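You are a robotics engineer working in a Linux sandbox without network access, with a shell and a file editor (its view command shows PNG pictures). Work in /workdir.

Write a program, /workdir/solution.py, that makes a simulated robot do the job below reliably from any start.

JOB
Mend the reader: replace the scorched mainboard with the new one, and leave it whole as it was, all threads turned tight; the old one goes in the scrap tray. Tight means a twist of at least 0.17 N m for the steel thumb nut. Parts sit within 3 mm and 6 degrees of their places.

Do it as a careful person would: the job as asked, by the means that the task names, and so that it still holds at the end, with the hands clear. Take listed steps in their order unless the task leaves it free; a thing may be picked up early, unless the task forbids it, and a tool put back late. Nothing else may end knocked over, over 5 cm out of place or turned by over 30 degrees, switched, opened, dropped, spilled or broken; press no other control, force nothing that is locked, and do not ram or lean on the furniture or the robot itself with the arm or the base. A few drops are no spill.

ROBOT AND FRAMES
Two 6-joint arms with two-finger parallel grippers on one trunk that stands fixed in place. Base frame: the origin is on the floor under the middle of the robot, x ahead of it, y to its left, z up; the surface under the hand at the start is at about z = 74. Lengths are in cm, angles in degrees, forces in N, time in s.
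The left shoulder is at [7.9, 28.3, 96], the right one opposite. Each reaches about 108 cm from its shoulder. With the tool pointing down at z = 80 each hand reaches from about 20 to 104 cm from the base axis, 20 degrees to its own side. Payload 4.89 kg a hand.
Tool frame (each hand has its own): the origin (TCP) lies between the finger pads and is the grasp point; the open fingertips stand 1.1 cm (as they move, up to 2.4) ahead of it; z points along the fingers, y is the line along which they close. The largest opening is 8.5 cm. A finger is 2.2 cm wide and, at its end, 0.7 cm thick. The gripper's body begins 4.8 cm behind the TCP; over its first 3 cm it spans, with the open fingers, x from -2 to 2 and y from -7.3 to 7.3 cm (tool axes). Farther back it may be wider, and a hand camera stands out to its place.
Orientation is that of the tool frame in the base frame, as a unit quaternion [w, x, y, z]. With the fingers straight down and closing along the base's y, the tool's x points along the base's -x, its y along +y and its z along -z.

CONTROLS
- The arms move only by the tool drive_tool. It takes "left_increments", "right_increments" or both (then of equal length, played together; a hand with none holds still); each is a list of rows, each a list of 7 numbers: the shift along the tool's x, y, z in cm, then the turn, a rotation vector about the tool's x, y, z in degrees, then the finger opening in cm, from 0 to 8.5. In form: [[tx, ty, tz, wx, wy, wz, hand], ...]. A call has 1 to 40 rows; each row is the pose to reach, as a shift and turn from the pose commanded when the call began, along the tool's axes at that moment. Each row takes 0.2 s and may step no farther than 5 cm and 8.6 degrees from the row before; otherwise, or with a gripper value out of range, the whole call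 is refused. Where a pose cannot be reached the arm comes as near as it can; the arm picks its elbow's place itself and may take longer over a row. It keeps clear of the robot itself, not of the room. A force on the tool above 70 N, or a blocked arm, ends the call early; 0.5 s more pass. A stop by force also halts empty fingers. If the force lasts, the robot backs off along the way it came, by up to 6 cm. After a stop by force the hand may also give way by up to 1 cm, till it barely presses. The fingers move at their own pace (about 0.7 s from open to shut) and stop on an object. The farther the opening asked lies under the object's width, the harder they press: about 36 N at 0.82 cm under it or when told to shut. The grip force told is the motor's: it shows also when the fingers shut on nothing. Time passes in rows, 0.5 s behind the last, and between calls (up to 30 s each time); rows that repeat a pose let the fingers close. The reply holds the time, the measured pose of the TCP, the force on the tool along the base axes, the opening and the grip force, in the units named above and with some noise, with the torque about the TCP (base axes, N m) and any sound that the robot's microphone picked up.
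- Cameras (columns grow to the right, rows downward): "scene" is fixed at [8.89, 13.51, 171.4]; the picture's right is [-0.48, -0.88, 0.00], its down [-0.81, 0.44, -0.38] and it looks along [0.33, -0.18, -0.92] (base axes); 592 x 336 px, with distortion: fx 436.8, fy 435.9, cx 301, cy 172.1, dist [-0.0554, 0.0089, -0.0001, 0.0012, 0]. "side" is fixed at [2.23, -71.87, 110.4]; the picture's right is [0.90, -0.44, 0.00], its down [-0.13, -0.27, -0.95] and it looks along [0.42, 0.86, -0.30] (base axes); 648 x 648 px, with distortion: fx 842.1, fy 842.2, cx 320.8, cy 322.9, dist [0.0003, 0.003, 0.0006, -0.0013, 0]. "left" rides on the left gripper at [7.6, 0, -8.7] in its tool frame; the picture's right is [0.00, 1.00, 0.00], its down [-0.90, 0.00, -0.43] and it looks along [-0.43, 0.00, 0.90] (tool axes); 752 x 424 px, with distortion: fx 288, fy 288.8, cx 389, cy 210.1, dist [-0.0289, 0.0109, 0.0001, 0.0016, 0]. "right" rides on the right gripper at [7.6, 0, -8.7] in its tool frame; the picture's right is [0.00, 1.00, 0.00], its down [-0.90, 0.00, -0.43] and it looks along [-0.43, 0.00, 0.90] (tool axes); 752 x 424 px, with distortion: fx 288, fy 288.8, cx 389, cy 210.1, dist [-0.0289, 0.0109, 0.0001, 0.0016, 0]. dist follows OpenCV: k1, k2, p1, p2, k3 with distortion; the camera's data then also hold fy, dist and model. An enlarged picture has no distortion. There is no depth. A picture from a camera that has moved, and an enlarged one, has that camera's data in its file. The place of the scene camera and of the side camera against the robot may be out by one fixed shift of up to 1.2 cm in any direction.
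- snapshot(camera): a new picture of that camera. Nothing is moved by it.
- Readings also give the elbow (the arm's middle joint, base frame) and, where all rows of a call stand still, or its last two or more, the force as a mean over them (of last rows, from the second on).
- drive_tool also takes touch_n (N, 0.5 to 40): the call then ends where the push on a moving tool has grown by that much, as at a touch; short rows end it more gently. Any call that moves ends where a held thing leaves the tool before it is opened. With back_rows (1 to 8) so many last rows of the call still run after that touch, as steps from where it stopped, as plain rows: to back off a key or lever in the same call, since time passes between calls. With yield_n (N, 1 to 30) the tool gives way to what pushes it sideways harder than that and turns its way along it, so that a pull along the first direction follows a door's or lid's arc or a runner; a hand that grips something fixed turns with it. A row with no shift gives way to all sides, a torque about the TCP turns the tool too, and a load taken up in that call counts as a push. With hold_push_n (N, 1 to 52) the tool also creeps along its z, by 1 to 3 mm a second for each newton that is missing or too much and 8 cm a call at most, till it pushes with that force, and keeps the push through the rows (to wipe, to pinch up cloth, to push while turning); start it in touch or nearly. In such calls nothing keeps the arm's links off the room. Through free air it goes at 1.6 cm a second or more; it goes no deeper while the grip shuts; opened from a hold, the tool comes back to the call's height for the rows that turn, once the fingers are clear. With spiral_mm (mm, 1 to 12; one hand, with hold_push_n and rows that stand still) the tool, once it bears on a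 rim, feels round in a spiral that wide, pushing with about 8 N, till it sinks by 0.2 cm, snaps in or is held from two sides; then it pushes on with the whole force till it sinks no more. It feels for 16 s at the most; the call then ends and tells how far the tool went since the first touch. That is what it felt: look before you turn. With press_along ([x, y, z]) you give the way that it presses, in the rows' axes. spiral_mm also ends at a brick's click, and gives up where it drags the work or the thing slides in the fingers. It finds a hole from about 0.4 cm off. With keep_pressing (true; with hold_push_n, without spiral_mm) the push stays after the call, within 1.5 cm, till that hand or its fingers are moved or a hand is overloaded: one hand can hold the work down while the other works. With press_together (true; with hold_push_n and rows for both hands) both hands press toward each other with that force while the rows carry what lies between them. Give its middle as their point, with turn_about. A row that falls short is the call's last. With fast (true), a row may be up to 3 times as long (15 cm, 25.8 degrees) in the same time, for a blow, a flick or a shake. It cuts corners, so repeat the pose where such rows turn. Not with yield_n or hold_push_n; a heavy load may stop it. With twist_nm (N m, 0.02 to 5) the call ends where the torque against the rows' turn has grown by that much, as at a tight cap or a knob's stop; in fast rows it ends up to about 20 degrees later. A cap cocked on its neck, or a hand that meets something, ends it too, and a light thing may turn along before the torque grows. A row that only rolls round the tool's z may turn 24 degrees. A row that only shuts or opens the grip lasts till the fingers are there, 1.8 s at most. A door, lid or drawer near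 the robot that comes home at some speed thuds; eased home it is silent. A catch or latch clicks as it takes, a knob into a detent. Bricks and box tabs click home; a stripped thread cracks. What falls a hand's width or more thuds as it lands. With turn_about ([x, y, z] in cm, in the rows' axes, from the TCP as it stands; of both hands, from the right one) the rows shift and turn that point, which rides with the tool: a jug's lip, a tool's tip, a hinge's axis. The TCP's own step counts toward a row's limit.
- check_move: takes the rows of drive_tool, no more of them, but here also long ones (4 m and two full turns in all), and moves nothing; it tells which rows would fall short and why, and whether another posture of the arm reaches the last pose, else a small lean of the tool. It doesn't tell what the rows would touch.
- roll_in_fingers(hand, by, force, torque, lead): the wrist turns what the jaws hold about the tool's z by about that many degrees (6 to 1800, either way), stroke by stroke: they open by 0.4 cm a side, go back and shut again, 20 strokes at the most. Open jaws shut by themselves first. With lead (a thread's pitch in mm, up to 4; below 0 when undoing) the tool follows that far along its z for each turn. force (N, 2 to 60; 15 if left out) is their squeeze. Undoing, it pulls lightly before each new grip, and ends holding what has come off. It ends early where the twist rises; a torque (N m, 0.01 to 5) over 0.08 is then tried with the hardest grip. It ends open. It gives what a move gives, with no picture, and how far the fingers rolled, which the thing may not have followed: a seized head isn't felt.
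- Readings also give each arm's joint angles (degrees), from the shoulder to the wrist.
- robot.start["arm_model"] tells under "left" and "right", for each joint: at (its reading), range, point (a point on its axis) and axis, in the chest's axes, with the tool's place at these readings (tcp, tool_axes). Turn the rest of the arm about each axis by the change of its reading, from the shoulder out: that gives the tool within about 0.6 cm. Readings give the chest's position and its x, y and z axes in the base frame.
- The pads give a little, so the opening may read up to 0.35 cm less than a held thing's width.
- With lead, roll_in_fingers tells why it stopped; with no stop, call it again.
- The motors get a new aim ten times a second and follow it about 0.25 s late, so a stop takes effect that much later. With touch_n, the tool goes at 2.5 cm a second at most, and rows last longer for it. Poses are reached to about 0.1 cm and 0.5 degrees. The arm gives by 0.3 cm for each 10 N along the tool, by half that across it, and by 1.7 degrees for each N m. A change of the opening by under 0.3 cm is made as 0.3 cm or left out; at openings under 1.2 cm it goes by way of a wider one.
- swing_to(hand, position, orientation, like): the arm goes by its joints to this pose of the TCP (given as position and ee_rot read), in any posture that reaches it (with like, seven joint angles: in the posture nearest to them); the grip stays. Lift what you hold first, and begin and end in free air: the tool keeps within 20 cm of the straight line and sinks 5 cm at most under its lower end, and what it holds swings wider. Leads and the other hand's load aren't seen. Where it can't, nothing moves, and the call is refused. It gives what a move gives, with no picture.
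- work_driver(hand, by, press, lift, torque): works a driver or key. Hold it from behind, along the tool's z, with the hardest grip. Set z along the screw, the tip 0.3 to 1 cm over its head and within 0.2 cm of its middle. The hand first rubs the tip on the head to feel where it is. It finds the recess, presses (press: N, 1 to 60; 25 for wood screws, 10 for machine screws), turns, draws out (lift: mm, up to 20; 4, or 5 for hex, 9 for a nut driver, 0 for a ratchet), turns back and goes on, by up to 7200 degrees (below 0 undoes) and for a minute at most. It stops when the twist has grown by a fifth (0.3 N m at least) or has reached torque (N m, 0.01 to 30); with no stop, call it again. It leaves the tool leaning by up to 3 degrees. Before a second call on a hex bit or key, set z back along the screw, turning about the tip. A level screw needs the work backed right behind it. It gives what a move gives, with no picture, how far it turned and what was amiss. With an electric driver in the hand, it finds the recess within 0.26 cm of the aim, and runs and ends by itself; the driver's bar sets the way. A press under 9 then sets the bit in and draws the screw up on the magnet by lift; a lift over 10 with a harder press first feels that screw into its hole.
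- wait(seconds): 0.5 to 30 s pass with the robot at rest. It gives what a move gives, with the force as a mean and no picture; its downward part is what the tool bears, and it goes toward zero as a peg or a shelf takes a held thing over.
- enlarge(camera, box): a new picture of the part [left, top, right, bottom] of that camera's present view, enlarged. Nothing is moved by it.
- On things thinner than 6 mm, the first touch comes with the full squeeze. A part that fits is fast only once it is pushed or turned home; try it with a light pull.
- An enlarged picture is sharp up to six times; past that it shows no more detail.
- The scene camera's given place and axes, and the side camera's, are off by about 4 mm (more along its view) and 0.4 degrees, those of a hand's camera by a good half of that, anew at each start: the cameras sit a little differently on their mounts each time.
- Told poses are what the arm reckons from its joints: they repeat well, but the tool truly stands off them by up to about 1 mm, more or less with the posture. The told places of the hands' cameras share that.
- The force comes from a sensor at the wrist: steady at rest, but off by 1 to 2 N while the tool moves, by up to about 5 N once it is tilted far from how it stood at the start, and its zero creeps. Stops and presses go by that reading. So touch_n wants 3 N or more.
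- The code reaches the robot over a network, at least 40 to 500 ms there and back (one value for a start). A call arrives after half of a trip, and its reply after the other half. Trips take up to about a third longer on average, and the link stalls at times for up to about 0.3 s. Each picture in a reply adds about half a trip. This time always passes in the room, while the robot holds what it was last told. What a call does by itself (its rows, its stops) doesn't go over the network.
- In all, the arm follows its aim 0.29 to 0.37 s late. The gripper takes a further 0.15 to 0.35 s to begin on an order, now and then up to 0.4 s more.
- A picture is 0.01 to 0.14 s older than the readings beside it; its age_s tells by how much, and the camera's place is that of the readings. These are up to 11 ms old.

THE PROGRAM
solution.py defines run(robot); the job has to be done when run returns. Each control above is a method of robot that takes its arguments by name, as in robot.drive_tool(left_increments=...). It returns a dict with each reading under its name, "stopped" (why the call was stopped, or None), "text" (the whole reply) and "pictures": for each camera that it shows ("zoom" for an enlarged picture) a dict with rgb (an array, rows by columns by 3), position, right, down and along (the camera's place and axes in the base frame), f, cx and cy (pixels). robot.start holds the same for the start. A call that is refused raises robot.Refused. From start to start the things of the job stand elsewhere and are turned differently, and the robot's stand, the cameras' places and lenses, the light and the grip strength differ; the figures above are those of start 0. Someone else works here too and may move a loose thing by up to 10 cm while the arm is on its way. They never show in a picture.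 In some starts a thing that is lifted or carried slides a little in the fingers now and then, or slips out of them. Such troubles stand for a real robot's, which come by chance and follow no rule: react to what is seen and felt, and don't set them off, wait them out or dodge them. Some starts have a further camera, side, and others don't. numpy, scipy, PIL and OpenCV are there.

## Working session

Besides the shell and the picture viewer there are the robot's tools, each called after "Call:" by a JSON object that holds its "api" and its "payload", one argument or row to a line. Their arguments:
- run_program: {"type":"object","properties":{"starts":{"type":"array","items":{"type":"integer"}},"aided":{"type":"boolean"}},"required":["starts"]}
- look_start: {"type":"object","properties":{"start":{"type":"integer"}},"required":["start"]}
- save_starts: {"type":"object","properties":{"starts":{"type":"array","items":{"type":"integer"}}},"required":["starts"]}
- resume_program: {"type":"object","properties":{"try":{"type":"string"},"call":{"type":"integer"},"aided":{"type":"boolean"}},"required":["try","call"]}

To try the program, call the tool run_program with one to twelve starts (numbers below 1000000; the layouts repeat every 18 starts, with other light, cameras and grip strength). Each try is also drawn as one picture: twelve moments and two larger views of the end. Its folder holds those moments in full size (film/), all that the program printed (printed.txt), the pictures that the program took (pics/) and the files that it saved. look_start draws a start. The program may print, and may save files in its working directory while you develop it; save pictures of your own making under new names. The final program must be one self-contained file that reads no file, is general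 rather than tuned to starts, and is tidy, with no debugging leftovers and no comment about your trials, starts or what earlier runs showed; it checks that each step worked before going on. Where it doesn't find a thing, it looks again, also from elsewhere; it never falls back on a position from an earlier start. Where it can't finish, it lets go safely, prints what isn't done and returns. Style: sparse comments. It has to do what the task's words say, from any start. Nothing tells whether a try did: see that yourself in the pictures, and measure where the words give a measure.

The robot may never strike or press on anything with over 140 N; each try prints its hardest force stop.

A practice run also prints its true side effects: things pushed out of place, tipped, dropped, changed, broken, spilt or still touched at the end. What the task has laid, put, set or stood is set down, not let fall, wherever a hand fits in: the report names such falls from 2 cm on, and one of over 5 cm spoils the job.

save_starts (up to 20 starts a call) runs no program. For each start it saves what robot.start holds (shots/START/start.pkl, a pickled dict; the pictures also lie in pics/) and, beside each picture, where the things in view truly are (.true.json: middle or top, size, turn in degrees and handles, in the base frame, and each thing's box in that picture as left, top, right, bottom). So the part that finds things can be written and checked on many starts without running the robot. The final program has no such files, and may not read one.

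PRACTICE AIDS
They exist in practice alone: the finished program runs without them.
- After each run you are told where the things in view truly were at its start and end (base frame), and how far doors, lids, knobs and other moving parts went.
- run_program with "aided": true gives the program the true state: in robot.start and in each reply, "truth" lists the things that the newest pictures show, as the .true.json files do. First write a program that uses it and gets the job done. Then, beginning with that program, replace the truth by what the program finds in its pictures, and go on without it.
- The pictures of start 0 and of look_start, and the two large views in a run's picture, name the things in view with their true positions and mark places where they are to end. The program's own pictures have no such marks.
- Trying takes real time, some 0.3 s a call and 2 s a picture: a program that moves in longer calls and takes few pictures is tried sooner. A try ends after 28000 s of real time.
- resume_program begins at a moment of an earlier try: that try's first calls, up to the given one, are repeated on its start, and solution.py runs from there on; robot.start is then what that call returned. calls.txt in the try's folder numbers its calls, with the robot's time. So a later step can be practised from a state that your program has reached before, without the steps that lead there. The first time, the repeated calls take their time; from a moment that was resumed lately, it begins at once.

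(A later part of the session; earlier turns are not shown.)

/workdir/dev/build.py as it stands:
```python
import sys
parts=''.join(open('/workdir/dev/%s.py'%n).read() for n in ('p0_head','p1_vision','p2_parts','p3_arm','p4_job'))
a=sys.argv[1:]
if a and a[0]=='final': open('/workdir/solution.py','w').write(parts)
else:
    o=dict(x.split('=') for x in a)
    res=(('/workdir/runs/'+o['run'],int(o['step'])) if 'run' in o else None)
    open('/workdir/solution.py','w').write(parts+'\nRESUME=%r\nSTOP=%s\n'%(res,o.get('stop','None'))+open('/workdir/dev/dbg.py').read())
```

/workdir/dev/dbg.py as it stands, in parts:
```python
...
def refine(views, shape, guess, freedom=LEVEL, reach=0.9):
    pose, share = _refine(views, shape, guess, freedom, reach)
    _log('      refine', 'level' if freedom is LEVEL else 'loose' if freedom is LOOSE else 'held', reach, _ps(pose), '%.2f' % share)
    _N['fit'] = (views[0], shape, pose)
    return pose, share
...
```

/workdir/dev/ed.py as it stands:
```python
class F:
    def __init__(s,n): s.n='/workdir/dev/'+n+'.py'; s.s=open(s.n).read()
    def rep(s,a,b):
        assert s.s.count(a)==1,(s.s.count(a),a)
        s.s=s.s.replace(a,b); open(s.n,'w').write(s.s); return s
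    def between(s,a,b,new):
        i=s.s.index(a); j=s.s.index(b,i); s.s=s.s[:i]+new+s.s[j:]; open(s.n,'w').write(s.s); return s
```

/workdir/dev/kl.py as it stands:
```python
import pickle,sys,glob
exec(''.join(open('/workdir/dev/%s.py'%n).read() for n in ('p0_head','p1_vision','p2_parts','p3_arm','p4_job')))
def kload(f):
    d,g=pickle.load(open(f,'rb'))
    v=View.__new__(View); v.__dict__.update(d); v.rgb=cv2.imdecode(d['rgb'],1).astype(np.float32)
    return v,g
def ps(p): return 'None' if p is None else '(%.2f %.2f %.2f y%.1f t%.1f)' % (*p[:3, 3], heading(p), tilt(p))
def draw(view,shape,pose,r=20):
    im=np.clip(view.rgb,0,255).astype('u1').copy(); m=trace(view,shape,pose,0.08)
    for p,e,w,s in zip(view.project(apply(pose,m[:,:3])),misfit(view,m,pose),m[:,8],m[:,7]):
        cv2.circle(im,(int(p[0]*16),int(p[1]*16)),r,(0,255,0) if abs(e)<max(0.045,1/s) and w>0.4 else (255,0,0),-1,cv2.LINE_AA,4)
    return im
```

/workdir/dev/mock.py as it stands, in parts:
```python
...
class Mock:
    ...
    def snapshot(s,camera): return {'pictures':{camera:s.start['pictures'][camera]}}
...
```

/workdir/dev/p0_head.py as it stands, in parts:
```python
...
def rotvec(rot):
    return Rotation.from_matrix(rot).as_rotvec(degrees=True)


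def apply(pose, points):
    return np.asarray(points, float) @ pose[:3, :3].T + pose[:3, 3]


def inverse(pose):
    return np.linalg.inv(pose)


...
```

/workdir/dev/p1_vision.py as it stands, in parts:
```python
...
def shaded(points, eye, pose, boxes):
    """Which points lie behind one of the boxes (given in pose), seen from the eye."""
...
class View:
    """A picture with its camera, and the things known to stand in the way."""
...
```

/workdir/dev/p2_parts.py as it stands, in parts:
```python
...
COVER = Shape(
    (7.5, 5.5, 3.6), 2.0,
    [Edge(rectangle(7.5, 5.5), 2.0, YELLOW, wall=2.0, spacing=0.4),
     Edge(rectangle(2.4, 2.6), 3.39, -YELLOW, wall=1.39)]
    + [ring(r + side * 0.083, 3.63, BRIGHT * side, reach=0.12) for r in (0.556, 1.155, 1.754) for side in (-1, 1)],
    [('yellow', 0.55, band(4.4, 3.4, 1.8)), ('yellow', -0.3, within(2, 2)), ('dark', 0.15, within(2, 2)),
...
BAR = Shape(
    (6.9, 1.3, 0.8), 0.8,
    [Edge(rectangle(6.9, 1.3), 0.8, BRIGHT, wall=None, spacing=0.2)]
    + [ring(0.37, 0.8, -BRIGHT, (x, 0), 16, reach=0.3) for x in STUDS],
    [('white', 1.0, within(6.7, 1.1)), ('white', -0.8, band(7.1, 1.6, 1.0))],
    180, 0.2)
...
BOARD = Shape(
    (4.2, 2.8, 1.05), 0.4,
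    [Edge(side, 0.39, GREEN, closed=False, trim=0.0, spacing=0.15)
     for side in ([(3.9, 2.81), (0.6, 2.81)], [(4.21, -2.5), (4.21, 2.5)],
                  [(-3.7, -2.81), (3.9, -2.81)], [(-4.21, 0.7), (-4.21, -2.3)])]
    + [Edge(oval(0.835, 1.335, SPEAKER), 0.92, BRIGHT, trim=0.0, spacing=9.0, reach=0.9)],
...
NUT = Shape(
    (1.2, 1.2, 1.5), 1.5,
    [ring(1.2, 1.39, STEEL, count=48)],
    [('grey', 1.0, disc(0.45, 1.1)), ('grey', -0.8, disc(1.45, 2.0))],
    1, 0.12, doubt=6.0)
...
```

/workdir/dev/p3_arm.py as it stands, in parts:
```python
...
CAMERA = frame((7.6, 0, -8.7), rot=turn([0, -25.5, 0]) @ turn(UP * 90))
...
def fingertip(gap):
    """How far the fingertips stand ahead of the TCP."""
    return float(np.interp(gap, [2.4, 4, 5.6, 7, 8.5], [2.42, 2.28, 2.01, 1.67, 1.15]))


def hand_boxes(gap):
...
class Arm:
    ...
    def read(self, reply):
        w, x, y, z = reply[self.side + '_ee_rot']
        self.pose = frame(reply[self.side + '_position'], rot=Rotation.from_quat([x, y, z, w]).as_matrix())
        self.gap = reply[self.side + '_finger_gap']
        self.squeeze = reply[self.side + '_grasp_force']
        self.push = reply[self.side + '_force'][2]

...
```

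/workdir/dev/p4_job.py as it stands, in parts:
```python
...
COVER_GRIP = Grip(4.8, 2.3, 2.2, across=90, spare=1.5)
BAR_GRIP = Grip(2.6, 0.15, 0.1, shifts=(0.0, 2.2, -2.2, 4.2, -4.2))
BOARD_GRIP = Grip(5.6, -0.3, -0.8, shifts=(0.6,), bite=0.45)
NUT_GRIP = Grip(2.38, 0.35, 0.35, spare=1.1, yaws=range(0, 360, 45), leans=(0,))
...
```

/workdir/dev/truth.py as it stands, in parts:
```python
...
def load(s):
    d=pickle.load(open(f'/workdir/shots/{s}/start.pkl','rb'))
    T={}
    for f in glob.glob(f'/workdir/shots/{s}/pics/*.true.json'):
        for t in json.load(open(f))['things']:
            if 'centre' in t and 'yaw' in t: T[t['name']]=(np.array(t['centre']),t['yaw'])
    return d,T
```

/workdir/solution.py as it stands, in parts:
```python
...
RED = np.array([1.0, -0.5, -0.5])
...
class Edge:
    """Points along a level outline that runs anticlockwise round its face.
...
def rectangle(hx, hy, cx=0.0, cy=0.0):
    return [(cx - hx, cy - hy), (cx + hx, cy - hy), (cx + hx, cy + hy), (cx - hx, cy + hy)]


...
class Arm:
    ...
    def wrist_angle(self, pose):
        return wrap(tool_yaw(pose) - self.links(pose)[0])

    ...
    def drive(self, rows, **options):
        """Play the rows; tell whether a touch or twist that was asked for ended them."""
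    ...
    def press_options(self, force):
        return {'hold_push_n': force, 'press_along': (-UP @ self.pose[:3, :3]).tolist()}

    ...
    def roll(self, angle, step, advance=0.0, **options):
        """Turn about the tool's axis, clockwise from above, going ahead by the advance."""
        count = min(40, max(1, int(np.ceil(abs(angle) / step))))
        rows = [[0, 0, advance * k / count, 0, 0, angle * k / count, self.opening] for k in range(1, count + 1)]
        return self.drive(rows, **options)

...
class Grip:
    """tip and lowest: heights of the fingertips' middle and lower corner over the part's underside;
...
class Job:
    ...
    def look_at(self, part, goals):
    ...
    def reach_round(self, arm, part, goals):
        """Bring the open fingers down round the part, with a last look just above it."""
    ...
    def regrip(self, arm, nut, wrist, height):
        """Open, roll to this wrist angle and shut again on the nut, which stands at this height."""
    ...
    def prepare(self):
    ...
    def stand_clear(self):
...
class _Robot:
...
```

View /workdir/m.png

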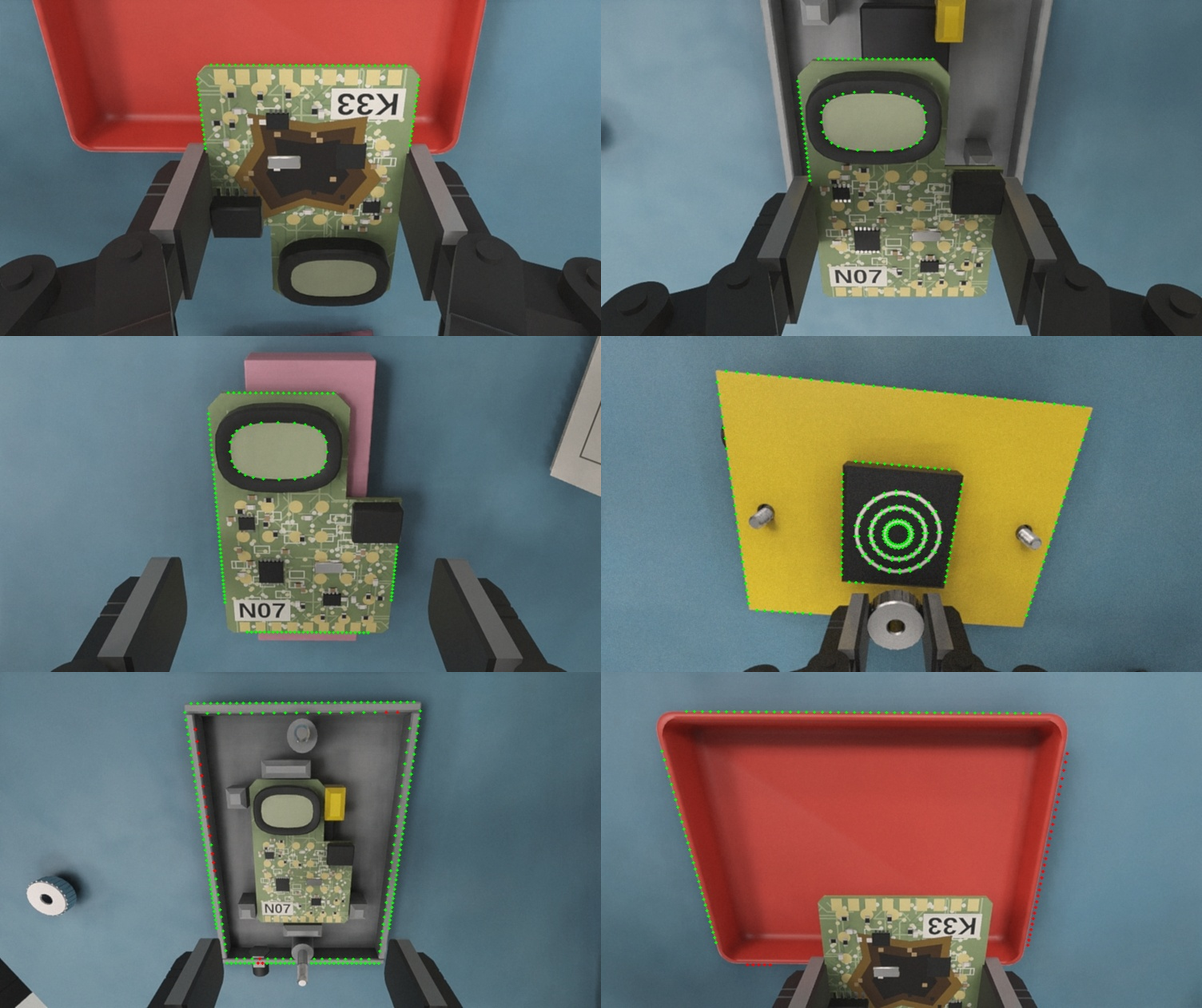

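```bash
cd /workdir/runs; cut -c1-150 011_start0/printed.txt | sed -n 18,60p; cd /workdir/dev; cat > t7.py <<'E'
exec(open('kl.py').read())
import json
from PIL import Image
def hb(gap):
    end, half = fingertip(gap), gap / 2
    boxes = [((-3.8, -4.5, -20), (3.8, 4.5, -6.6))]
    for x, inner, outer, back, front in ((1.25, half - 0.05, half + 1.6, end - 4, end + 0.08),
                                         (2.0, half + 0.1, 7.5, -6, end - 3.6), (2.0, half / 2 + 0.3, 7.5, -7, end - 5.6)):
        boxes += [((-x, inner, back), (x, outer, front)), ((-x, -outer, back), (x, -inner, front))]
    return boxes
ims=[]
for f,gap in (('015_start1/pics/125_left',4.8),('015_start1/pics/158_left',2.59),('015_start1/pics/005_left',8.5),('015_start1/pics/059_left',2.35)):
    j=json.load(open('/workdir/runs/'+f+'.json')); j['rgb']=np.array(Image.open('/workdir/runs/'+f+'.png').convert('RGB'))
    v=View(j,np.ones(3)); tool=v.told@inverse(CAMERA)
    u,w=np.meshgrid(np.arange(752),np.arange(424)); x=(u-v.centre[0])/v.focus[0]; y=(w-v.centre[1])/v.focus[1]
    r=x*x+y*y; s=1+0.0289*r-0.009*r*r
    pts=apply(v.told,np.stack([x*s,y*s,np.ones_like(x)],-1)*30)
    im=np.clip(j['rgb']*1.6,0,255).astype('u1').copy()
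    for b,c in ((hand_boxes,(255,0,0)),(hb,(0,255,0))):
        m=shaded(pts,v.eye,tool,b(gap)).astype('u1'); cs,_=cv2.findContours(m,cv2.RETR_LIST,cv2.CHAIN_APPROX_NONE); cv2.drawContours(im,cs,-1,c,1)
    ims.append(im[150:])
cv2.imwrite('/workdir/m.png',np.vstack([np.hstack(ims[:2]),np.hstack(ims[2:])])[...,::-1])
E
python t7.py
```

```text
grip 809.9 [36.9   9.7  80.97] yaw 136.1 gap 2.37 gf 35.4 F [ 0.4 -1.3  1.6] T [ 0.1   0.13 -0.02]  
roll 320 813.7 [36.95  9.66 80.91] yaw 176.1 gap 2.32 gf 35.9 F [ 0.3 -0.1  0.5] T [ 0.05  0.07 -0.01]  
    [('reader', [39.3, 14.6, 76.7], -116.0, 0), ('yellow', [39.5, 15.2, 78.1], -116.0, 2), ('steel ', [36.8, 9.7, 78.9], 15.0, 0)]
grip 815.2 [36.95  9.66 80.91] yaw 176.0 gap 3.4 gf 0.0 F [ 0.8 -0.2  0.9] T [ 0.04  0.14 -0.03]  
roll -320 818.9 [36.95  9.69 80.93] yaw 136.6 gap 3.4 gf 0.1 F [ 0.4 -0.1  0.9] T [ 0.02  0.08 -0.03]  
grip 820.5 [36.92  9.66 80.93] yaw 136.5 gap 2.39 gf 35.6 F [ 0.  -1.6  0.7] T [-0.03  0.16 -0.05]  
roll 320 825.4 [36.94  9.66 80.78] yaw 176.4 gap 2.39 gf 35.7 F [ 0.7 -0.3  0.4] T [0.06 0.11 0.01]  
    [('reader', [39.3, 14.6, 76.7], -116.0, 0), ('yellow', [39.5, 15.2, 78.1], -116.0, 2), ('steel ', [36.9, 9.7, 78.8], 55.0, 0)]
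grip 826.8 [36.94  9.66 80.78] yaw 176.4 gap 3.44 gf 0.0 F [ 0.4 -0.2  0.5] T [ 0.03  0.09 -0.02]  
roll -319 830.5 [36.9   9.69 80.79] yaw 136.3 gap 3.44 gf 0.2 F [0.9 0.2 1. ] T [-0.02  0.16 -0.03]  
grip 832.0 [36.91  9.69 80.8 ] yaw 136.2 gap 2.37 gf 36.0 F [ 0.9 -0.1  1.1] T [-0.01  0.18 -0.02]  
roll 320 833.2 [36.9   9.69 80.75] yaw 115.0 gap 2.32 gf 36.1 F [ 1.2 -0.6  0.6] T [ 0.04  0.21 -0.14] stopped in row 3 (left hand): the torque grew b
    [('reader', [39.3, 14.6, 76.7], -116.0, 0), ('yellow', [39.5, 15.2, 78.1], -116.0, 2), ('steel ', [36.8, 9.7, 78.8], 40.0, 0)]
grip 835.9 [36.91  9.69 80.75] yaw 116.0 gap 3.4 gf 0.0 F [ 1.1 -0.5  0.4] T [ 0.08  0.18 -0.02]  
roll 44 837.2 [36.89  9.68 80.75] yaw 71.0 gap 3.4 gf 0.1 F [0.8 0.1 1.1] T [ 0.    0.14 -0.04]  
grip 838.6 [36.9   9.68 80.76] yaw 71.0 gap 2.39 gf 35.6 F [ 1.  -0.3  1.3] T [ 0.01  0.14 -0.05]  
t 840.0 [36.89  9.69 80.69] yaw 67.3 gap 2.39 gf 35.6 F [-2.4  1.3 18.4] T [0.21 0.25 0.  ]  
    [('reader', [39.2, 14.6, 76.7], -116.0, 0), ('yellow', [39.5, 15.2, 78.1], -116.0, 2), ('steel ', [36.8, 9.7, 78.8], 39.0, 0)]
t 841.5 [36.88  9.67 80.58] yaw 63.3 gap 2.37 gf 36.2 F [-2.2  2.6 17. ] T [0.01 0.22 0.03]  
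    [('reader', [39.3, 14.6, 76.7], -116.0, 0), ('yellow', [39.5, 15.2, 78.1], -116.0, 2), ('steel ', [36.8, 9.7, 78.8], 39.0, 0)]
t 843.0 [36.89  9.66 80.55] yaw 59.9 gap 2.37 gf 36.0 F [-3.7  2.6 20.8] T [0.22 0.02 0.31]  
    [('reader', [39.3, 14.6, 76.7], -116.0, 0), ('yellow', [39.5, 15.2, 78.1], -116.0, 2), ('steel ', [36.8, 9.7, 78.8], 38.0, 0)]
t 844.4 [36.88  9.64 80.54] yaw 55.9 gap 2.32 gf 35.7 F [-4.4 -1.3 20.8] T [0.31 0.21 0.29]  
    [('reader', [39.3, 14.6, 76.7], -116.0, 0), ('yellow', [39.5, 15.2, 78.1], -116.0, 2), ('steel ', [36.8, 9.7, 78.8], 38.0, 0)]
t 845.9 [36.88  9.63 80.55] yaw 51.8 gap 2.32 gf 35.9 F [-3.9 -1.4 17.8] T [0.19 0.23 0.37]  
    [('reader', [39.3, 14.6, 76.7], -116.0, 0), ('yellow', [39.5, 15.2, 78.1], -116.0, 2), ('steel ', [36.8, 9.7, 78.8], 37.0, 0)]
t 847.3 [36.87  9.62 80.55] yaw 47.9 gap 2.32 gf 35.9 F [-4.5 -1.5 20.4] T [0.33 0.26 0.42]  
    [('reader', [39.3, 14.6, 76.7], -116.0, 0), ('yellow', [39.5, 15.2, 78.1], -116.0, 2), ('steel ', [36.9, 9.7, 78.8], 35.0, 0)]
t 848.8 [36.84  9.59 80.55] yaw 43.9 gap 2.32 gf 35.9 F [-5.1 -0.9 20.8] T [0.17 0.22 0.41]  
    [('reader', [39.3, 14.6, 76.7], -116.0, 0), ('yellow', [39.5, 15.2, 78.1], -116.0, 2), ('steel ', [36.9, 9.7, 78.8], 33.0, 0)]
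t 850.4 [36.8   9.57 80.55] yaw 40.0 gap 2.37 gf 35.5 F [-4.9 -2.1 20.4] T [0.32 0.35 0.47]  
    [('reader', [39.3, 14.6, 76.7], -116.0, 0), ('yellow', [39.5, 15.2, 78.1], -116.0, 2), ('steel ', [36.9, 9.7, 78.8], 32.0, 0)]
t 851.8 [36.74  9.55 80.55] yaw 36.0 gap 2.37 gf 35.8 F [-8.  -2.7 21. ] T [0.3  0.35 0.45]  
    [('reader', [39.3, 14.6, 76.7], -116.0, 0), ('yellow', [39.5, 15.2, 78.1], -116.0, 2), ('steel ', [36.9, 9.7, 78.8], 32.0, 0)]
t 853.3 [36.69  9.53 80.54] yaw 31.9 gap 2.39 gf 36.0 F [-7.7 -3.5 17.9] T [0.48 0.29 0.34]  
    [('reader', [39.3, 14.6, 76.7], -116.0, 0), ('yellow', [39.5, 15.2, 78.1], -116.0, 2), ('steel ', [36.9, 9.7, 78.8], 32.0, 0)]
t 854.7 [36.66  9.54 80.55] yaw 27.9 gap 2.37 gf 35.7 F [-9.1 -5.6 18.8] T [0.37 0.35 0.36]  
    [('reader', [39.3, 14.6, 76.7], -116.0, 0), ('yellow', [39.5, 15.2, 78.1], -116.0, 2), ('steel ', [36.9, 9.7, 78.8], 32.0, 0)]
t 856.2 [36.64  9.56 80.56] yaw 23.5 gap 2.37 gf 36.2 F [-11.3  -3.5  22.3] T [0.27 0.43 0.21]  
    [('reader', [39.3, 14.6, 76.7], -116.0, 0), ('yellow', [39.6, 15.2, 78.1], -116.0, 2), ('steel ', [36.9, 9.7, 78.8], 32.0, 0)]
t 857.6 [36.64  9.59 80.56] yaw 19.6 gap 2.32 gf 36.1 F [-9.7 -0.9 19.7] T [0.37 0.32 0.29]  
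    [('reader', [39.4, 14.6, 76.7], -116.0, 0), ('yellow', [39.6, 15.2, 78.1], -116.0, 2), ('steel ', [36.9, 9.7, 78.8], 32.0, 0)]
t 859.1 [36.61  9.59 80.56] yaw 15.9 gap 2.32 gf 35.9 F [-10.8  -0.7  19.6] T [0.29 0.14 0.38]  
```

View /workdir/m.png

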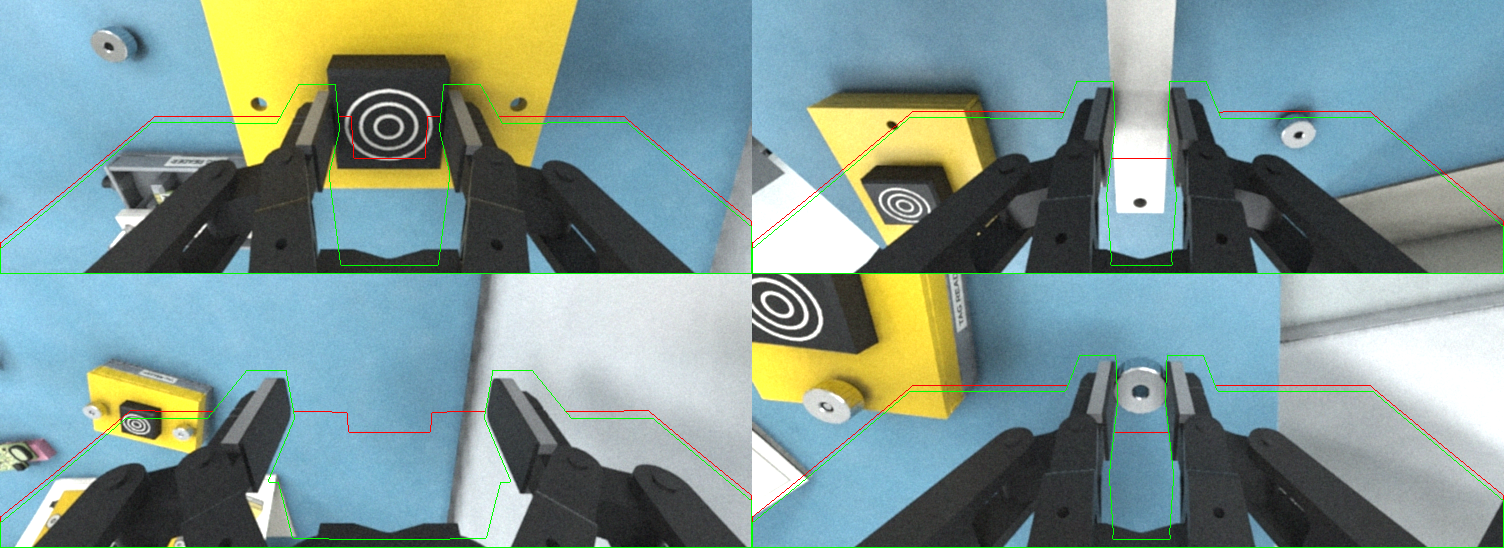

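```bash
cd /workdir/dev; python - <<'E'
from ed import F
F('p3_arm').between("    boxes = [((-3.8, -4.5, -20)","        boxes += [","""    boxes = [((-3.8, -4.5, -20), (3.8, 4.5, -5.9))]
    for x, inner, outer, back, front in ((1.25, half - 0.05, half + 1.6, end - 4, end + 0.08),
                                         (2.0, half + 0.1, half + 2.8, -6, end - 3.6),
                                         (2.0, half / 2 + 0.3, 7.5, -7, end - 5.2)):
""").rep("        self.push = reply[self.side + '_force'][2]\n","        self.push, self.twist = reply[self.side + '_force'][2], reply[self.side + '_torque'][2]\n")
F('p2_parts').rep("Edge(rectangle(8.0, 5.75), 2.6, RED","Edge(rectangle(7.93, 5.68), 2.6, RED")
F('p4_job').rep("NUT_GRIP = Grip(2.38, 0.35, 0.35,","NUT_GRIP = Grip(2.38, 0.5, 0.5,").rep("NUT_TCP = 0.35 +","NUT_TCP = 0.5 +")
E
cat > exp1.py <<'E'

def run(robot):
    r=_Robot(robot); job=Job(r); job.prepare(); nut=job.nuts[0]; goals=lambda:[nut.pose]
    arm=job.arms[0]; arm.calibrated=True
    arm=job.look_at(nut,goals); job.reach_round(arm,nut,goals)
    def show(tag):
        t=r.snapshot(camera='left'); T=t['truth']; T=T['things'] if isinstance(T,dict) else T
        n=min((x for x in T if 'nut' in x['name']),key=lambda x:np.hypot(*(np.array(x['centre'][:2])-arm.pose[:2,3])))
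        h=[x for x in T if 'cover' in x['name']]
        print('%-6s w %.1f z %.2f gap %.2f push %.1f T %.2f nut %s cover %s'%(tag,arm.wrist_angle(arm.pose),arm.pose[2,3],arm.gap,arm.push,arm.twist,n['yaw'],[x['yaw'] for x in h]))
    def probe(sign,n,limit):
        arm.drive([[0,0,0.25,0,0,0,arm.opening]])
        for k in range(n):
            arm.roll(sign*1.5,2); show('probe')
            if abs(arm.twist)>limit: break
        arm.drive([[0,0,-0.15,0,0,0,arm.opening]])
    job.regrip(arm,nut,0,4.0); show('grip')
    if arm.gap>2.36: job.regrip(arm,nut,15,4.0); show('grip')
    probe(-1,16,9)
    arm.roll(-60,10); show('off')
    for rep in range(2):
        arm.roll(120,9.0,twist_nm=0.1,**arm.press_options(4)); show('stroke')
        job.regrip(arm,nut,60,4.0); show('grip')
        arm.roll(45,1.5,twist_nm=0.1,**arm.press_options(4)); show('takeup')
        arm.roll(20,0.7,twist_nm=0.25-arm.twist,**arm.press_options(12)); show('tight')
        arm.roll(20,0.7,twist_nm=0.25-arm.twist,**arm.press_options(12)); show('tight')
        job.regrip(arm,nut,arm.wrist_angle(arm.pose),4.0); show('grip')
        probe(1 if rep else -1,12,0.45)
        if not rep: arm.roll(-60,10); show('off')
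    job.stand_clear()
E
python build.py; cat exp1.py >> ../solution.py
```

```text
(no output)
```

Call:
{"api": "run_program", "payload": {
  "starts": [1],
  "aided": true
}}

```text
start 1: the program ran to its end; ended at 171 s after 138 calls; force stops 0; side effects: none; picture: runs/017_start1/film.png
truly, at the start (base frame, cm): reader housing middle [63.3, 9.2, 76.7], turned -109.0 degrees; mainboard middle [74.4, -18.9, 75.9], turned 8.0 degrees; yellow cover middle [63.5, 9.8, 77.8], turned -109.0 degrees; steel thumb nut middle [65.5, 15.5, 78.8], turned -109.0 degrees; steel thumb nut middle [61.5, 4.0, 78.8], turned -109.0 degrees; scrap tray top [51.0, -20.3, 74.4], turned -90.0 degrees; scrap tray middle [51.0, -20.3, 75.3], turned -90.0 degrees; spare rest middle [74.4, -18.9, 74.7], turned -82.0 degrees; leaflet middle [90.7, 4.8, 87.3], turned -88.0 degrees
truly, at the end (base frame, cm): reader housing middle [63.3, 9.3, 76.7], turned -110.0 degrees; mainboard middle [74.4, -18.9, 75.9], turned 8.0 degrees; yellow cover middle [63.5, 9.9, 77.8], turned -110.0 degrees; steel thumb nut middle [65.6, 15.7, 78.8], turned -110.0 degrees; steel thumb nut middle [61.4, 4.2, 78.8], turned -121.0 degrees; scrap tray top [51.0, -20.3, 74.4], turned -90.0 degrees; scrap tray middle [51.0, -20.3, 75.3], turned -90.0 degrees; spare rest middle [74.4, -18.9, 74.7], turned -82.0 degrees
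truly, parts that move: spray bottle trigger turns from 0 (shut) to 20 (open) degrees: -0 at the start, -0 to -0 on the way, -0 at the end
ht  w 39.9 z 80.81 gap 2.35 push 1.3 T -0.08 nut -114.0 cover [-110.0]
tight  w 39.6 z 80.80 gap 2.35 push 1.0 T -0.07 nut -114.0 cover [-110.0]
grip   w 39.8 z 80.90 gap 2.35 push 0.5 T 0.03 nut -114.0 cover [-110.0]
probe  w 41.1 z 80.90 gap 2.33 push 6.4 T -0.11 nut -114.0 cover [-110.0]
probe  w 42.4 z 80.89 gap 2.33 push 4.3 T -0.16 nut -114.0 cover [-110.0]
probe  w 43.7 z 80.89 gap 2.33 push 4.4 T -0.20 nut -114.0 cover [-110.0]
probe  w 45.4 z 80.89 gap 2.33 push 3.8 T -0.27 nut -114.0 cover [-110.0]
probe  w 46.7 z 80.89 gap 2.33 push 3.4 T -0.27 nut -112.0 cover [-110.0]
probe  w 48.3 z 80.89 gap 2.33 push 5.3 T -0.24 nut -111.0 cover [-110.0]
probe  w 49.9 z 80.88 gap 2.33 push 3.9 T -0.23 nut -109.0 cover [-110.0]
probe  w 51.3 z 80.88 gap 2.33 push 4.4 T -0.20 nut -108.0 cover [-110.0]
probe  w 53.1 z 80.88 gap 2.33 push 3.7 T -0.17 nut -106.0 cover [-110.0]
probe  w 54.5 z 80.88 gap 2.33 push 5.2 T -0.12 nut -105.0 cover [-110.0]
probe  w 55.9 z 80.88 gap 2.33 push 4.0 T -0.12 nut -104.0 cover [-110.0]
probe  w 57.8 z 80.88 gap 2.33 push 3.6 T -0.12 nut -102.0 cover [-110.0]
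off    w 117.6 z 80.89 gap 2.33 push 3.3 T -0.03 nut -42.0 cover [-110.0]
stroke w 53.9 z 80.87 gap 2.33 push 0.7 T -0.13 nut -104.0 cover [-110.0]
grip   w 60.4 z 80.97 gap 2.35 push 0.3 T -0.03 nut -104.0 cover [-110.0]
takeup w 56.2 z 80.95 gap 2.33 push 1.1 T -0.13 nut -103.0 cover [-110.0]
tight  w 37.5 z 80.85 gap 2.35 push 1.6 T -0.06 nut -116.0 cover [-110.0]
tight  w 37.1 z 80.85 gap 2.35 push 1.1 T -0.07 nut -116.0 cover [-110.0]
grip   w 37.4 z 80.92 gap 2.35 push 0.0 T -0.02 nut -116.0 cover [-110.0]
probe  w 36.8 z 80.92 gap 2.35 push 6.8 T 0.35 nut -117.0 cover [-110.0]
probe  w 35.3 z 80.91 gap 2.35 push 7.1 T 0.40 nut -118.0 cover [-110.0]
probe  w 33.8 z 80.91 gap 2.35 push 6.6 T 0.37 nut -119.0 cover [-110.0]
probe  w 32.3 z 80.90 gap 2.35 push 7.0 T 0.36 nut -119.0 cover [-110.0]
probe  w 30.7 z 80.89 gap 2.35 push 6.7 T 0.33 nut -119.0 cover [-110.0]
probe  w 29.2 z 80.89 gap 2.35 push 6.1 T 0.31 nut -120.0 cover [-110.0]
probe  w 27.5 z 80.88 gap 2.40 push 6.8 T 0.30 nut -120.0 cover [-110.0]
probe  w 25.9 z 80.87 gap 2.40 push 6.7 T 0.29 nut -120.0 cover [-110.0]
probe  w 24.6 z 80.87 gap 2.40 push 4.3 T 0.27 nut -120.0 cover [-110.0]
probe  w 22.7 z 80.86 gap 2.40 push 4.2 T 0.26 nut -120.0 cover [-110.0]
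probe  w 21.6 z 80.86 gap 2.40 push 3.8 T 0.19 nut -121.0 cover [-110.0]
probe  w 19.9 z 80.86 gap 2.40 push 3.9 T 0.15 nut -121.0 cover [-110.0]
```

```bash
cd /workdir/runs; cat $(ls -d 0* | tail -1)/printed.txt
```

```text
grip   w 0.1 z 80.96 gap 2.40 push 0.1 T -0.02 nut -109.0 cover [-109.0]
grip   w 15.0 z 80.88 gap 2.35 push 0.3 T 0.03 nut -109.0 cover [-109.0]
probe  w 16.4 z 80.87 gap 2.33 push 4.4 T -0.09 nut -109.0 cover [-109.0]
probe  w 17.6 z 80.87 gap 2.33 push 4.0 T -0.16 nut -109.0 cover [-109.0]
probe  w 19.2 z 80.86 gap 2.33 push 4.9 T -0.19 nut -108.0 cover [-109.0]
probe  w 20.5 z 80.86 gap 2.33 push 4.4 T -0.17 nut -107.0 cover [-109.0]
probe  w 22.3 z 80.86 gap 2.33 push 4.5 T -0.18 nut -106.0 cover [-109.0]
probe  w 23.6 z 80.86 gap 2.33 push 4.5 T -0.15 nut -104.0 cover [-109.0]
probe  w 25.2 z 80.86 gap 2.33 push 4.7 T -0.13 nut -103.0 cover [-109.0]
probe  w 26.6 z 80.86 gap 2.33 push 5.1 T -0.08 nut -102.0 cover [-109.0]
probe  w 28.2 z 80.86 gap 2.33 push 4.3 T -0.11 nut -100.0 cover [-109.0]
probe  w 29.8 z 80.86 gap 2.33 push 4.0 T -0.08 nut -98.0 cover [-109.0]
probe  w 31.3 z 80.85 gap 2.33 push 3.9 T -0.06 nut -97.0 cover [-109.0]
probe  w 32.8 z 80.85 gap 2.33 push 4.1 T -0.04 nut -96.0 cover [-109.0]
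probe  w 34.3 z 80.85 gap 2.33 push 4.3 T -0.03 nut -94.0 cover [-109.0]
probe  w 35.8 z 80.85 gap 2.33 push 3.9 T -0.04 nut -93.0 cover [-109.0]
probe  w 37.3 z 80.85 gap 2.33 push 4.1 T -0.04 nut -91.0 cover [-109.0]
probe  w 38.9 z 80.85 gap 2.33 push 4.3 T -0.04 nut -89.0 cover [-109.0]
off    w 98.8 z 80.86 gap 2.33 push 1.3 T -0.02 nut -29.0 cover [-110.0]
stroke w 24.9 z 80.83 gap 2.33 push 0.4 T -0.14 nut -103.0 cover [-110.0]
grip   w 60.3 z 80.95 gap 2.35 push 0.7 T -0.03 nut -103.0 cover [-110.0]
takeup w 57.8 z 80.94 gap 2.33 push 1.6 T -0.10 nut -102.0 cover [-110.0]
tight  w 39.9 z 80.81 gap 2.35 push 1.3 T -0.08 nut -114.0 cover [-110.0]
tight  w 39.6 z 80.80 gap 2.35 push 1.0 T -0.07 nut -114.0 cover [-110.0]
grip   w 39.8 z 80.90 gap 2.35 push 0.5 T 0.03 nut -114.0 cover [-110.0]
probe  w 41.1 z 80.90 gap 2.33 push 6.4 T -0.11 nut -114.0 cover [-110.0]
probe  w 42.4 z 80.89 gap 2.33 push 4.3 T -0.16 nut -114.0 cover [-110.0]
probe  w 43.7 z 80.89 gap 2.33 push 4.4 T -0.20 nut -114.0 cover [-110.0]
probe  w 45.4 z 80.89 gap 2.33 push 3.8 T -0.27 nut -114.0 cover [-110.0]
probe  w 46.7 z 80.89 gap 2.33 push 3.4 T -0.27 nut -112.0 cover [-110.0]
probe  w 48.3 z 80.89 gap 2.33 push 5.3 T -0.24 nut -111.0 cover [-110.0]
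probe  w 49.9 z 80.88 gap 2.33 push 3.9 T -0.23 nut -109.0 cover [-110.0]
probe  w 51.3 z 80.88 gap 2.33 push 4.4 T -0.20 nut -108.0 cover [-110.0]
probe  w 53.1 z 80.88 gap 2.33 push 3.7 T -0.17 nut -106.0 cover [-110.0]
probe  w 54.5 z 80.88 gap 2.33 push 5.2 T -0.12 nut -105.0 cover [-110.0]
probe  w 55.9 z 80.88 gap 2.33 push 4.0 T -0.12 nut -104.0 cover [-110.0]
probe  w 57.8 z 80.88 gap 2.33 push 3.6 T -0.12 nut -102.0 cover [-110.0]
off    w 117.6 z 80.89 gap 2.33 push 3.3 T -0.03 nut -42.0 cover [-110.0]
stroke w 53.9 z 80.87 gap 2.33 push 0.7 T -0.13 nut -104.0 cover [-110.0]
grip   w 60.4 z 80.97 gap 2.35 push 0.3 T -0.03 nut -104.0 cover [-110.0]
takeup w 56.2 z 80.95 gap 2.33 push 1.1 T -0.13 nut -103.0 cover [-110.0]
tight  w 37.5 z 80.85 gap 2.35 push 1.6 T -0.06 nut -116.0 cover [-110.0]
tight  w 37.1 z 80.85 gap 2.35 push 1.1 T -0.07 nut -116.0 cover [-110.0]
grip   w 37.4 z 80.92 gap 2.35 push 0.0 T -0.02 nut -116.0 cover [-110.0]
probe  w 36.8 z 80.92 gap 2.35 push 6.8 T 0.35 nut -117.0 cover [-110.0]
probe  w 35.3 z 80.91 gap 2.35 push 7.1 T 0.40 nut -118.0 cover [-110.0]
probe  w 33.8 z 80.91 gap 2.35 push 6.6 T 0.37 nut -119.0 cover [-110.0]
probe  w 32.3 z 80.90 gap 2.35 push 7.0 T 0.36 nut -119.0 cover [-110.0]
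probe  w 30.7 z 80.89 gap 2.35 push 6.7 T 0.33 nut -119.0 cover [-110.0]
probe  w 29.2 z 80.89 gap 2.35 push 6.1 T 0.31 nut -120.0 cover [-110.0]
probe  w 27.5 z 80.88 gap 2.40 push 6.8 T 0.30 nut -120.0 cover [-110.0]
probe  w 25.9 z 80.87 gap 2.40 push 6.7 T 0.29 nut -120.0 cover [-110.0]
probe  w 24.6 z 80.87 gap 2.40 push 4.3 T 0.27 nut -120.0 cover [-110.0]
probe  w 22.7 z 80.86 gap 2.40 push 4.2 T 0.26 nut -120.0 cover [-110.0]
probe  w 21.6 z 80.86 gap 2.40 push 3.8 T 0.19 nut -121.0 cover [-110.0]
probe  w 19.9 z 80.86 gap 2.40 push 3.9 T 0.15 nut -121.0 cover [-110.0]
```

```bash
cd /workdir/dev; cat > t8.py <<'E'
exec(open('kl.py').read())
import os
S={'nut':(NUT,NUT_GRIP),'cover':(COVER,COVER_GRIP),'bar':(BAR,BAR_GRIP),'board':(BOARD,BOARD_GRIP)}
ims=[]
for f in sorted(sum([glob.glob('/workdir/runs/%s*/k*_held*.pkl'%r) for r in sys.argv[1:]],[])):
    v,g=kload(f); n=f.split('held')[-1][:-4]; sh,gr=S[n]
    v.screens=[(v.tool,hand_boxes(gr.width))]
    out=[]
    for fr in (gr.play,(*gr.play[:3],1e-3,1e-3,1.5),(*gr.play[:2],1e-4,1e-3,1e-3,1.5)):
        p,s=refine([v],sh,g,fr,0.3); d=inverse(g)@p
        out.append('%5.2f %5.2f %5.2f r %4.1f %4.1f %4.1f s%.2f'%(*d[:3,3],*rotvec(d[:3,:3]),s))
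        if len(out)==1 and n!='nut' and len(ims)<6: ims.append(cv2.resize(draw(v,sh,p),None,fx=.7,fy=.7,interpolation=cv2.INTER_AREA))
    print(f[14:17],os.path.basename(f)[1:5],n[:3],*out,sep=' | ')
ims=[cv2.resize(i,(526,297)) for i in ims]
cv2.imwrite('/workdir/m.png',np.vstack([np.hstack(ims[:3]),np.hstack(ims[3:6])])[...,::-1])
E
python t8.py 015 016
```

```text
015 | 0043 | nut |  0.35  0.03 -0.39 r -0.0 -3.8 -0.0 s0.87 | -0.02  0.02 -0.02 r -0.0 -0.0  0.0 s0.84 | -0.03  0.02 -0.00 r -0.0 -0.0  0.0 s0.82
015 | 0079 | nut |  0.39  0.02 -0.36 r  0.0 -3.6  0.0 s0.89 |  0.04  0.01 -0.02 r  0.0 -0.0  0.0 s0.80 |  0.03  0.03  0.00 r  0.0 -0.0 -0.0 s0.82
015 | 0097 | cov |  0.02 -0.03 -0.01 r  0.0  0.1  0.1 s0.99 |  0.02 -0.03 -0.00 r  0.0  0.0  0.2 s0.99 |  0.02 -0.03 -0.00 r  0.0  0.0  0.2 s0.99
015 | 0102 | cov | -0.00  0.00 -0.01 r  0.1  0.1 -0.1 s0.99 |  0.00 -0.00 -0.00 r  0.0  0.0 -0.0 s0.99 |  0.00  0.00 -0.00 r  0.0  0.0 -0.0 s0.99
015 | 0122 | bar |  0.06  0.02 -0.05 r  0.0  0.2  0.1 s0.95 |  0.06  0.02 -0.03 r  0.0  0.0  0.1 s0.95 |  0.07  0.02 -0.00 r -0.0 -0.0  0.1 s0.95
015 | 0127 | bar | -0.02 -0.00 -0.01 r -0.0  0.3  0.1 s0.98 | -0.01  0.00  0.02 r -0.0  0.0  0.1 s0.98 | -0.02  0.00  0.00 r -0.0  0.0  0.1 s0.98
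015 | 0147 | bar |  0.07 -0.11 -0.01 r  0.0 -0.0 -0.1 s0.98 |  0.07 -0.11 -0.01 r  0.0 -0.0 -0.1 s0.98 |  0.07 -0.11 -0.00 r  0.0 -0.0 -0.1 s0.98
016 | 0012 | bar |  0.07 -0.01 -0.03 r  0.0  0.4  0.3 s0.95 |  0.08 -0.01 -0.01 r  0.0  0.0  0.3 s0.95 |  0.08 -0.01 -0.00 r  0.0  0.0  0.3 s0.95
016 | 0043 | boa |  0.06 -0.01  0.10 r  0.1  0.0 -0.2 s1.00 |  0.06 -0.01  0.10 r  0.0 -0.0 -0.1 s1.00 |  0.02 -0.04  0.00 r -0.0  0.0 -0.1 s0.67
016 | 0064 | boa | -0.12 -0.01  0.13 r -0.3 -0.2  0.1 s0.98 | -0.13 -0.01  0.15 r -0.0 -0.0  0.1 s0.98 | -0.03 -0.04  0.00 r -0.0 -0.0  0.1 s0.50
016 | 0108 | bar |  0.11 -0.00 -0.00 r -0.0 -0.2  0.2 s0.94 |  0.12 -0.00 -0.01 r -0.0 -0.0  0.2 s0.93 |  0.12 -0.00 -0.00 r -0.0 -0.0  0.2 s0.94
016 | 0134 | cov |  0.07 -0.00 -0.02 r  0.0 -0.1  0.0 s1.00 |  0.07 -0.00 -0.02 r  0.0 -0.0  0.0 s1.00 |  0.07  0.01 -0.00 r -0.0 -0.0  0.0 s1.00
016 | 0156 | nut |  0.42  0.04 -0.37 r  0.0 -4.0  0.0 s0.87 |  0.02  0.06  0.04 r  0.0 -0.0  0.0 s0.82 |  0.05  0.06  0.00 r -0.0 -0.0  0.0 s0.88
016 | 0218 | nut |  0.43 -0.04 -0.39 r -0.0 -4.1 -0.0 s0.87 |  0.07  0.01 -0.03 r -0.0 -0.0 -0.0 s0.86 |  0.04  0.00 -0.00 r -0.0 -0.0 -0.0 s0.83
016 | 0232 | nut |  0.03 -0.00  0.05 r -0.0 -4.3 -0.0 s0.89 | -0.29 -0.01  0.39 r -0.0 -0.0  0.0 s0.82 |  0.01 -0.01  0.00 r -0.0 -0.0 -0.0 s0.66
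```

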